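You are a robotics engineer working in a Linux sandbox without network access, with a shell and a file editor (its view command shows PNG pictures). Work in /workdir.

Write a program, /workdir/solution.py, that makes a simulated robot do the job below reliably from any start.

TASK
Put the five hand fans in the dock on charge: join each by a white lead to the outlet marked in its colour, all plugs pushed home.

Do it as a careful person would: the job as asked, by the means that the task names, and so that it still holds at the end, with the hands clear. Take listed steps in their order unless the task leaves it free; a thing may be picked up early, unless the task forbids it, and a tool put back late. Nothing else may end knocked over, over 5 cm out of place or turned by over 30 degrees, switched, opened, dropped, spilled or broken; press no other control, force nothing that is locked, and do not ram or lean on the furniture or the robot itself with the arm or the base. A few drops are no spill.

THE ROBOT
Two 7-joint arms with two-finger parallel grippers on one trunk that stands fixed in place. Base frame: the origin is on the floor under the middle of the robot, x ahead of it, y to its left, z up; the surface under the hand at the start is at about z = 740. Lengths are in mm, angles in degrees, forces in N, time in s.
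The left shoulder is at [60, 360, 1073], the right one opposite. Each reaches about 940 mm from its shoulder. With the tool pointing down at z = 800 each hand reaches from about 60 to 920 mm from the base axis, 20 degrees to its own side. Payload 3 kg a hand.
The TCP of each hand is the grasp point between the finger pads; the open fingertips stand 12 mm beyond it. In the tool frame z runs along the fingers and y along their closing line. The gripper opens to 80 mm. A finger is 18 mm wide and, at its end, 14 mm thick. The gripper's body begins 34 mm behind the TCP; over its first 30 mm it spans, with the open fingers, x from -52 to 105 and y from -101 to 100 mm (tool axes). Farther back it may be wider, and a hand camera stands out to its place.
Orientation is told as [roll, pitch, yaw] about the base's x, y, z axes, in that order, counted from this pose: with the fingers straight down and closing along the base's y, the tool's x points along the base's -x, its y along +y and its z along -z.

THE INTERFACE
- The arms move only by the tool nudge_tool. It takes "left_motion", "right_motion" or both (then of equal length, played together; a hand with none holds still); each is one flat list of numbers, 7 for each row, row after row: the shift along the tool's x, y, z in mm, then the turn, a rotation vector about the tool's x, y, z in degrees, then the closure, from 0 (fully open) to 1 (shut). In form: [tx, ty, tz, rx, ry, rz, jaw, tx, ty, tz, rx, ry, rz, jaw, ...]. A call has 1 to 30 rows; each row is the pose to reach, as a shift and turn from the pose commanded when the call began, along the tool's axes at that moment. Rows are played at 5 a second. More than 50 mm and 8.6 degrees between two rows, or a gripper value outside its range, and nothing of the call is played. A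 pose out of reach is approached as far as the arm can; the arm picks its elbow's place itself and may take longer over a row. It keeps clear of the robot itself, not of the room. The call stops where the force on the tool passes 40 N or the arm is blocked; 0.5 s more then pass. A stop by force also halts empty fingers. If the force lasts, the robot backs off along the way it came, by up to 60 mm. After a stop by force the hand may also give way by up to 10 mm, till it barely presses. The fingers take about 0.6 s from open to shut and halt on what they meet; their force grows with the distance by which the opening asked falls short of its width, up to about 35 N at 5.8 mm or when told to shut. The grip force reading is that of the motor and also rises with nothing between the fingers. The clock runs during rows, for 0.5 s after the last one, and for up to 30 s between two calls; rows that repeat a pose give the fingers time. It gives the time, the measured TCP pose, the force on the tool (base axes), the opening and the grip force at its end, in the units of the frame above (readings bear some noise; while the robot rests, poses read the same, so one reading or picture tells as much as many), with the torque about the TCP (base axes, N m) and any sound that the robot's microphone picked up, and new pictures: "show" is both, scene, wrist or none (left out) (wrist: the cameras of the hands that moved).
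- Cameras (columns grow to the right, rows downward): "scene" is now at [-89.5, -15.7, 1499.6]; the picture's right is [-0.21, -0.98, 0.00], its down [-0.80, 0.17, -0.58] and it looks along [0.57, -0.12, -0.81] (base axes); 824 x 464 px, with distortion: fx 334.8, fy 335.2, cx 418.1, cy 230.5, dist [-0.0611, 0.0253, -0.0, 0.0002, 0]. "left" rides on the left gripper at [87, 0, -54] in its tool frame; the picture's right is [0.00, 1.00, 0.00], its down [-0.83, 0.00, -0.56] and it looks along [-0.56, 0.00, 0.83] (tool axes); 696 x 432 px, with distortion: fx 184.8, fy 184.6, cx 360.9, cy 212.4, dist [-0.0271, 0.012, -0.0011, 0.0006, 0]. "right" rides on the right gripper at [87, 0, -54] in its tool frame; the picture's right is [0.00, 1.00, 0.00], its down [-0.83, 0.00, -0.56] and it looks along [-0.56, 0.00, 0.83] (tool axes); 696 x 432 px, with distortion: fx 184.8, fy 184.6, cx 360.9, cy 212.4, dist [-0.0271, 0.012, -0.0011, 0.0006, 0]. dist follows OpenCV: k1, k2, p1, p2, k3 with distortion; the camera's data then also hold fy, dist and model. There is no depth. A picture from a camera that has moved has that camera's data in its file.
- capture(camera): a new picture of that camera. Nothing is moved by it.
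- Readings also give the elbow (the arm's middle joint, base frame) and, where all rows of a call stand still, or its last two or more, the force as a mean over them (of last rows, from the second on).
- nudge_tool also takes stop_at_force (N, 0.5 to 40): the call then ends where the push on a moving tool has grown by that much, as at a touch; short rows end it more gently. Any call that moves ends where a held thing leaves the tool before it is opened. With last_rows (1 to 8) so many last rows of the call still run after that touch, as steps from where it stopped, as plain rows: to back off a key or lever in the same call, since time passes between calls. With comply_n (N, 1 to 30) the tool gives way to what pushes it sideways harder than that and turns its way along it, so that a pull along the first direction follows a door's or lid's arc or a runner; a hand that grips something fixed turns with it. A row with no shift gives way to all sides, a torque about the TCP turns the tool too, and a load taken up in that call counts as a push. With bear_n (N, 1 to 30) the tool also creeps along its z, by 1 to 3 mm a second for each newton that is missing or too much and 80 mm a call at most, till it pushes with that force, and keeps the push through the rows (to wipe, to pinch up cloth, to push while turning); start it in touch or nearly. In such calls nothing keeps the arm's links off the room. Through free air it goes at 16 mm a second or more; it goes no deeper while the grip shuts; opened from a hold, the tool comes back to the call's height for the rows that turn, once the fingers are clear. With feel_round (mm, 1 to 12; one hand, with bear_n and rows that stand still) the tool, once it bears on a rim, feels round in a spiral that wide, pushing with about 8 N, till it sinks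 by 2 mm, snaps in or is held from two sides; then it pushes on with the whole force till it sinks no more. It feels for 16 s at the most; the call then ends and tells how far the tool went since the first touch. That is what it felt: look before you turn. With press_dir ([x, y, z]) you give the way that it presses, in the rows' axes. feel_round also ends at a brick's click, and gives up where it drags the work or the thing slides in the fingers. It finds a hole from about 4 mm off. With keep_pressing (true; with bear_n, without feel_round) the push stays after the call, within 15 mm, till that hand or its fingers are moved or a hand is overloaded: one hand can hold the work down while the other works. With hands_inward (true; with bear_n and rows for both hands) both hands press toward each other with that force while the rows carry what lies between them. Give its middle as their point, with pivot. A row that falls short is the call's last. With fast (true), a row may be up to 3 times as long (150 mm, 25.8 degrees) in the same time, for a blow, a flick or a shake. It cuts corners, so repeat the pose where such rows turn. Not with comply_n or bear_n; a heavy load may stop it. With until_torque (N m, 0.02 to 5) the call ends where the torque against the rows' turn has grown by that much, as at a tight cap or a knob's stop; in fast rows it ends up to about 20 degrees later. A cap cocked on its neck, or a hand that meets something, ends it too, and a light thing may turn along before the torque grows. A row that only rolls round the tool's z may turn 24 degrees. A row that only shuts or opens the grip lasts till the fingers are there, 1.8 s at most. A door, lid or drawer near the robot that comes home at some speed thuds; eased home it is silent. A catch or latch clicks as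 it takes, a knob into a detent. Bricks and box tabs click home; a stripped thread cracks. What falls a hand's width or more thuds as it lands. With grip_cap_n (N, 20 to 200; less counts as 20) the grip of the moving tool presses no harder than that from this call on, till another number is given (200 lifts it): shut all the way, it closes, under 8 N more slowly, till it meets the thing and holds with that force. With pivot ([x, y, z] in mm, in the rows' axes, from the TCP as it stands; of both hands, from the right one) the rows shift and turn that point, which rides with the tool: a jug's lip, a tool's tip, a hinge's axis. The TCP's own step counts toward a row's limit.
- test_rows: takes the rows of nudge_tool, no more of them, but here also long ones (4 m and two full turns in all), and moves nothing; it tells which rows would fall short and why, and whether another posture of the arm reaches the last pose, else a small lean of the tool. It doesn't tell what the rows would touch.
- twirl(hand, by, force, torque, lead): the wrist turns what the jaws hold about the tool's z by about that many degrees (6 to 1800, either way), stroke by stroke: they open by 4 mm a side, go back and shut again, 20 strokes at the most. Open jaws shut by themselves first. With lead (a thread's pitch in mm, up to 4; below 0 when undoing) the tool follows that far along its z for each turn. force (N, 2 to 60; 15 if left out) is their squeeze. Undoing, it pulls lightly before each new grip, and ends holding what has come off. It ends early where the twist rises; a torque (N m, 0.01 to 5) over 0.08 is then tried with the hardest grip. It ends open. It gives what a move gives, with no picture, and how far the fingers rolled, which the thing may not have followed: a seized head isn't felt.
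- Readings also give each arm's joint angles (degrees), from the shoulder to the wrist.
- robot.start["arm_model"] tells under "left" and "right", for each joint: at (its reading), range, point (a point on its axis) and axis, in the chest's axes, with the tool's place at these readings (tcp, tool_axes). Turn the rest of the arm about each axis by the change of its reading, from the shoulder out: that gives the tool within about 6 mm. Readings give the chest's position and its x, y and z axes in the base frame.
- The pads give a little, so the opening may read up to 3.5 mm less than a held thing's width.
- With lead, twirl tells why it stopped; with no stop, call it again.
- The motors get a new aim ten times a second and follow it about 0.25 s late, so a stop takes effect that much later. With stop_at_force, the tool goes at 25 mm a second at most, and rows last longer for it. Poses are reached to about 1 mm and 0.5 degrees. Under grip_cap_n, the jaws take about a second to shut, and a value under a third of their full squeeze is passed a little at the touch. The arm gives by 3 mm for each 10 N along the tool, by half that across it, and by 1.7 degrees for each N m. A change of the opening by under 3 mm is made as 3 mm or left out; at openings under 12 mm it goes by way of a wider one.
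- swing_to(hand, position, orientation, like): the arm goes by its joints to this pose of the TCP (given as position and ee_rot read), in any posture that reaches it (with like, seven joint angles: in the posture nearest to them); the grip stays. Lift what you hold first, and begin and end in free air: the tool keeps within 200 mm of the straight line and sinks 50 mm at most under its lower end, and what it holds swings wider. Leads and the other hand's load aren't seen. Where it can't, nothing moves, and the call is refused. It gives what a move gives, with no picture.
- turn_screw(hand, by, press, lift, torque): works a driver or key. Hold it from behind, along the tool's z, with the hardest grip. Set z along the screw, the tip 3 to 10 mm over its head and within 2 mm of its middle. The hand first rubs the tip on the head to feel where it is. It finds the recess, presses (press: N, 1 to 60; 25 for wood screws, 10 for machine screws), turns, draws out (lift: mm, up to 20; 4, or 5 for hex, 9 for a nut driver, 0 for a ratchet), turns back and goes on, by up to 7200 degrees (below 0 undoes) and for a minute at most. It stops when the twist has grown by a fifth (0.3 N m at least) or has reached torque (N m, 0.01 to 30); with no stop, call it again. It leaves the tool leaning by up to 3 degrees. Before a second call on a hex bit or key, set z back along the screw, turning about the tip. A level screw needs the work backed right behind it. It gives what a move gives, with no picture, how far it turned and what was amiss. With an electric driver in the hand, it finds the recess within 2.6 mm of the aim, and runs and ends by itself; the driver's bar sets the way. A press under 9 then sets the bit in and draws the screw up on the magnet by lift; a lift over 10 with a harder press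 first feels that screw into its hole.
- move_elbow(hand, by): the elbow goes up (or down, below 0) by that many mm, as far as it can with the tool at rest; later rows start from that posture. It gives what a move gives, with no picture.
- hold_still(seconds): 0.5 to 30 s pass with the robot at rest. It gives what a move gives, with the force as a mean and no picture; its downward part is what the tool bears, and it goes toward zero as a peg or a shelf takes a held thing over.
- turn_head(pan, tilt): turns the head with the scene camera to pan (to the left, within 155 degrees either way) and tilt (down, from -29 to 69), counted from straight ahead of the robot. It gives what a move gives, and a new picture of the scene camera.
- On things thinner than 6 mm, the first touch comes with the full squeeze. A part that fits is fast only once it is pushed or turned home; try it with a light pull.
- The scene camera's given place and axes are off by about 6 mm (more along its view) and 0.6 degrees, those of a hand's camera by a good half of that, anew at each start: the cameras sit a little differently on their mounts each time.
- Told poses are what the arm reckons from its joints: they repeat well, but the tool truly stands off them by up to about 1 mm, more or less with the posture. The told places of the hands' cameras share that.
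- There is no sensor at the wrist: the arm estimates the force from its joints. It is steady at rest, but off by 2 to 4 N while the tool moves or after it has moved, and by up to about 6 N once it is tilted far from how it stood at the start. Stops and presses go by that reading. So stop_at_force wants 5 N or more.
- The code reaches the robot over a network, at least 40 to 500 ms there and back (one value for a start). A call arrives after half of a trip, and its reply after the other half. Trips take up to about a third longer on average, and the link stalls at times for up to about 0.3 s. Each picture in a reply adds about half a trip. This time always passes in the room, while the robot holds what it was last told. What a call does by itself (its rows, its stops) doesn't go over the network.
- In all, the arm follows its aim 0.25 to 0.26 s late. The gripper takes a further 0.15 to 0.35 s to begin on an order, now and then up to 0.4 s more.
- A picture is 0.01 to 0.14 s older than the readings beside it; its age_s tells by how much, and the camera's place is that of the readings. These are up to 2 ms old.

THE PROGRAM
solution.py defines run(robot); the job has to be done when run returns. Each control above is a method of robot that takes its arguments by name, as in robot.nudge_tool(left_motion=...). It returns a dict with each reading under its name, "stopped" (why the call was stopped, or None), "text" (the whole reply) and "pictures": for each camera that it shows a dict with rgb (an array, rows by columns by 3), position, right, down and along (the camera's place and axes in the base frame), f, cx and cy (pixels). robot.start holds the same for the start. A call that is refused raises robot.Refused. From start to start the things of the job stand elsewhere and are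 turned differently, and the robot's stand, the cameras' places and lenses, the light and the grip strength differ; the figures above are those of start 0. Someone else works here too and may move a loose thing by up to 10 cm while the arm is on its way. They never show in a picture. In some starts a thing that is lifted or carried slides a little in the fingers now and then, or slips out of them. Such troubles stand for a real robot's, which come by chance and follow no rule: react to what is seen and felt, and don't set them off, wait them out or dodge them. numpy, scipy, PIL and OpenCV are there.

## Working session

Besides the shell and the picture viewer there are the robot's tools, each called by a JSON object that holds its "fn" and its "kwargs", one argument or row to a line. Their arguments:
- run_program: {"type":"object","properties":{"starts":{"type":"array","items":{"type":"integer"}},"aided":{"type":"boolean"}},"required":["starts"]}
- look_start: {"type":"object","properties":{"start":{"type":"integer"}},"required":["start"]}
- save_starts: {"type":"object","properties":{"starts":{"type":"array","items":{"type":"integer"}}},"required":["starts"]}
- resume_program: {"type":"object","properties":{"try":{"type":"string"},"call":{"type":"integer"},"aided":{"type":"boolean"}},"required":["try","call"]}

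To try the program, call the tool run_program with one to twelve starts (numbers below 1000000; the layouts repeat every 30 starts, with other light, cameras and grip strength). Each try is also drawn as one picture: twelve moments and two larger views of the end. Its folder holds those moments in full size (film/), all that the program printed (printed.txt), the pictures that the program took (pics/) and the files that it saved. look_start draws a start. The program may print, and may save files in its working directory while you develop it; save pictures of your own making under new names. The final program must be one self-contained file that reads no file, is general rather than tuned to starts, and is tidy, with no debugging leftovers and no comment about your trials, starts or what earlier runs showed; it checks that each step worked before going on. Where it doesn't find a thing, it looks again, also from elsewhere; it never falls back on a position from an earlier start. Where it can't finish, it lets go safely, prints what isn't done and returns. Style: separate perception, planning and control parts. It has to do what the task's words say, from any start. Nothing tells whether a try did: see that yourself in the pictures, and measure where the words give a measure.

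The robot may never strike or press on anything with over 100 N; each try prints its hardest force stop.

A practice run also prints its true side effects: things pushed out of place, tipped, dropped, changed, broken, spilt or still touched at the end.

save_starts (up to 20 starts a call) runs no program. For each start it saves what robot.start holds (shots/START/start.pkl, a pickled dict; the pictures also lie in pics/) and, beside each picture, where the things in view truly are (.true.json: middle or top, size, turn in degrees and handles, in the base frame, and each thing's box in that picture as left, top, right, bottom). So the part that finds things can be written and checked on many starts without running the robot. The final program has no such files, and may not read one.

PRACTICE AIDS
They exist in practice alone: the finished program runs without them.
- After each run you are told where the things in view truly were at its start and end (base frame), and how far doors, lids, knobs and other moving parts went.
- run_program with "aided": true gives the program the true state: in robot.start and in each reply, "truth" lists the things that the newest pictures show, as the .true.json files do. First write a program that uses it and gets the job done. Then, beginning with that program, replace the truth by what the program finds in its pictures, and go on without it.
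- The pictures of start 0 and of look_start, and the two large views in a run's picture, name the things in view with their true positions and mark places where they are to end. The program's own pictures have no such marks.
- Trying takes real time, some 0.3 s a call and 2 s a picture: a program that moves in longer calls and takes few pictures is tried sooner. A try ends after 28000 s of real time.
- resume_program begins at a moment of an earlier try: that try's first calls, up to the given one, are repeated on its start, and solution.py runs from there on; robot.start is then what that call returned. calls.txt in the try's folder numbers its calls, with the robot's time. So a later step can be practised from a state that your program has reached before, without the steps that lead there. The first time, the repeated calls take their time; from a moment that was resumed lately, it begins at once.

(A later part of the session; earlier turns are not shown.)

```bash
cd /workdir; md5sum solution.py runs/077_start317/solution.py; cat runs/077_start317/printed.txt; python3 - <<'E'
import cv2,glob,numpy as np
ims=[]
for s in range(310,320):
    fs=sorted(glob.glob(f'runs/077_start{s}/film/*')); im=cv2.imread(f'runs/077_start{s}/film.png')[620:980,0:640]
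    im=cv2.imread(f'runs/077_start{s}/film.png')[410:590,960:1280]; im=cv2.resize(im,None,fx=1.25,fy=1.25,interpolation=cv2.INTER_CUBIC)
    cv2.putText(im,str(s),(340,20),0,.7,(0,0,255),2); ims.append(im)
ims+=[ims[0]*0]*2
cv2.imwrite('v/m.png',np.vstack([np.hstack(ims[i:i+4]) for i in (0,4,8)]))
E
```

```text
24df33a02eac3eb791bf7957a9d8d7f9  solution.py
24df33a02eac3eb791bf7957a9d8d7f9  runs/077_start317/solution.py
Trying again: the large plug isn't in sight.
Trying again: the large plug's cord can't be told from one that is plugged in.
Trying again: the large plug's cord can't be told from one that is plugged in.
Trying again: the large plug's cord can't be told from one that is plugged in.
Trying again: the large plug's cord can't be told from one that is plugged in.
Trying again: the large plug's cord can't be told from one that is plugged in.
The small plug of fan 2 from the left has come out.
Not done: the small plug for fan 2 from the left isn't home.
Not done: the large plug for fan 2 from the left isn't home.
```

View /workdir/runs/077_start317/film.png

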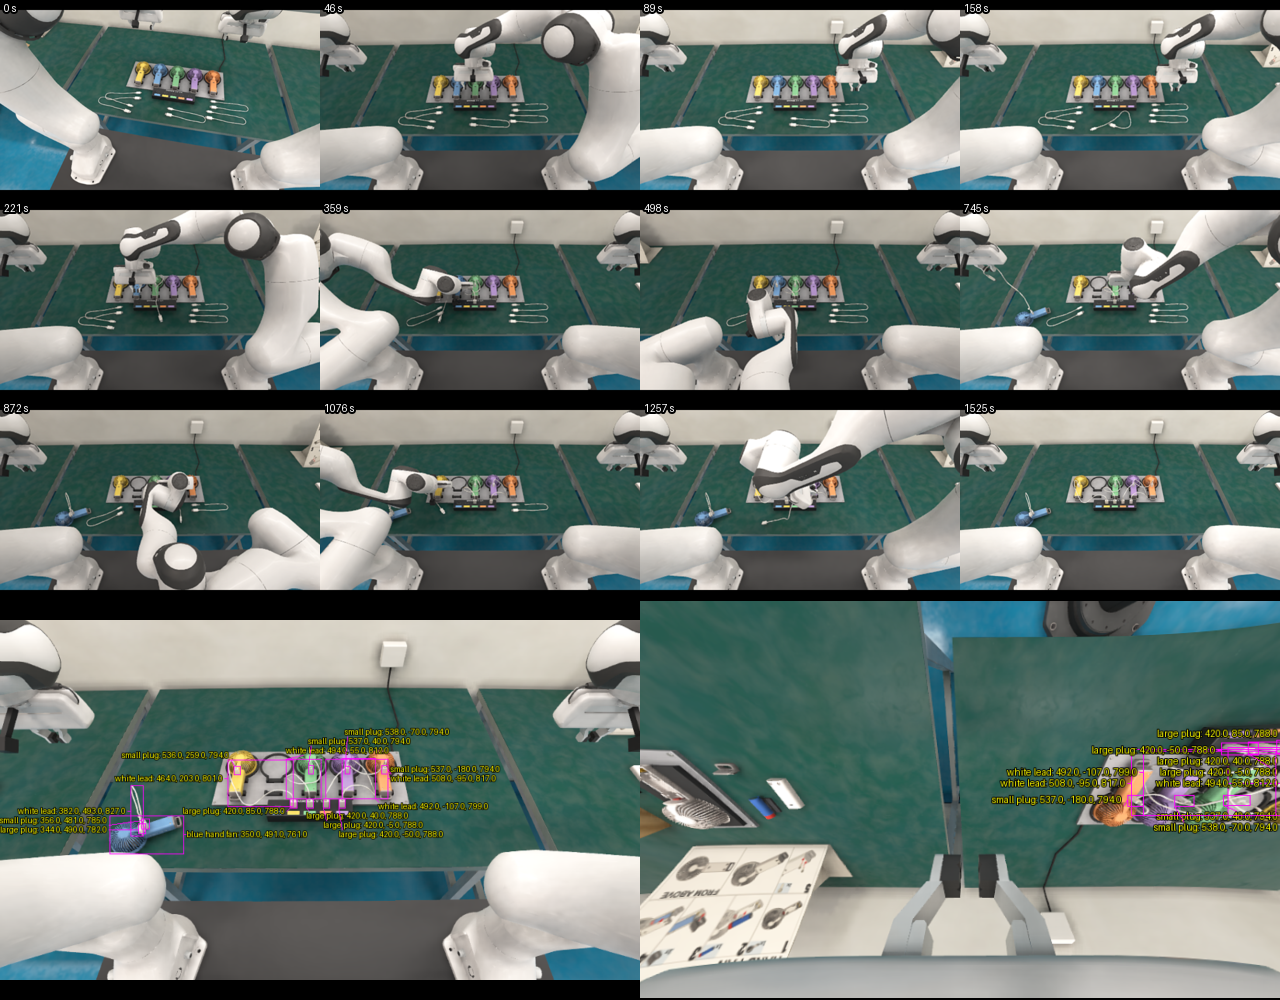

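View /workdir/v/m.png

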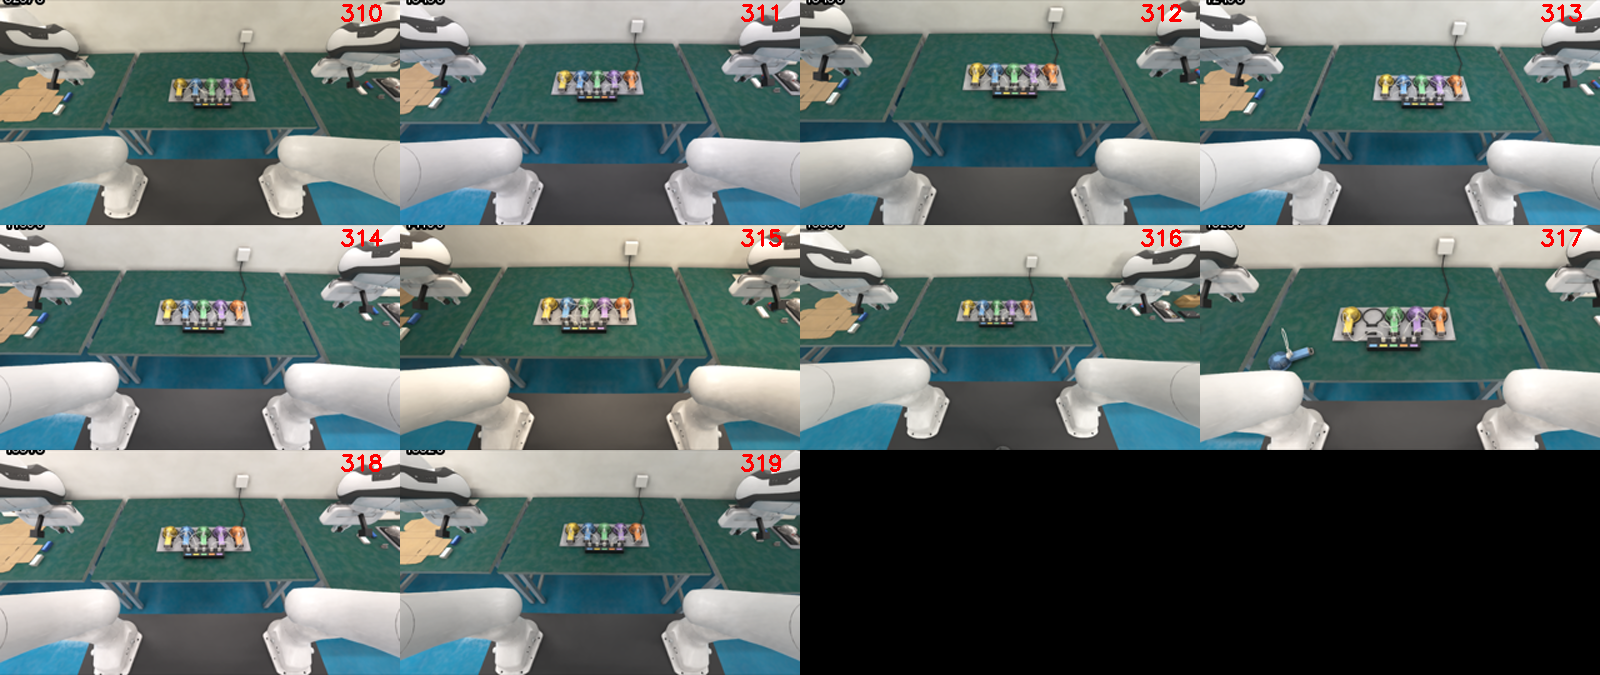

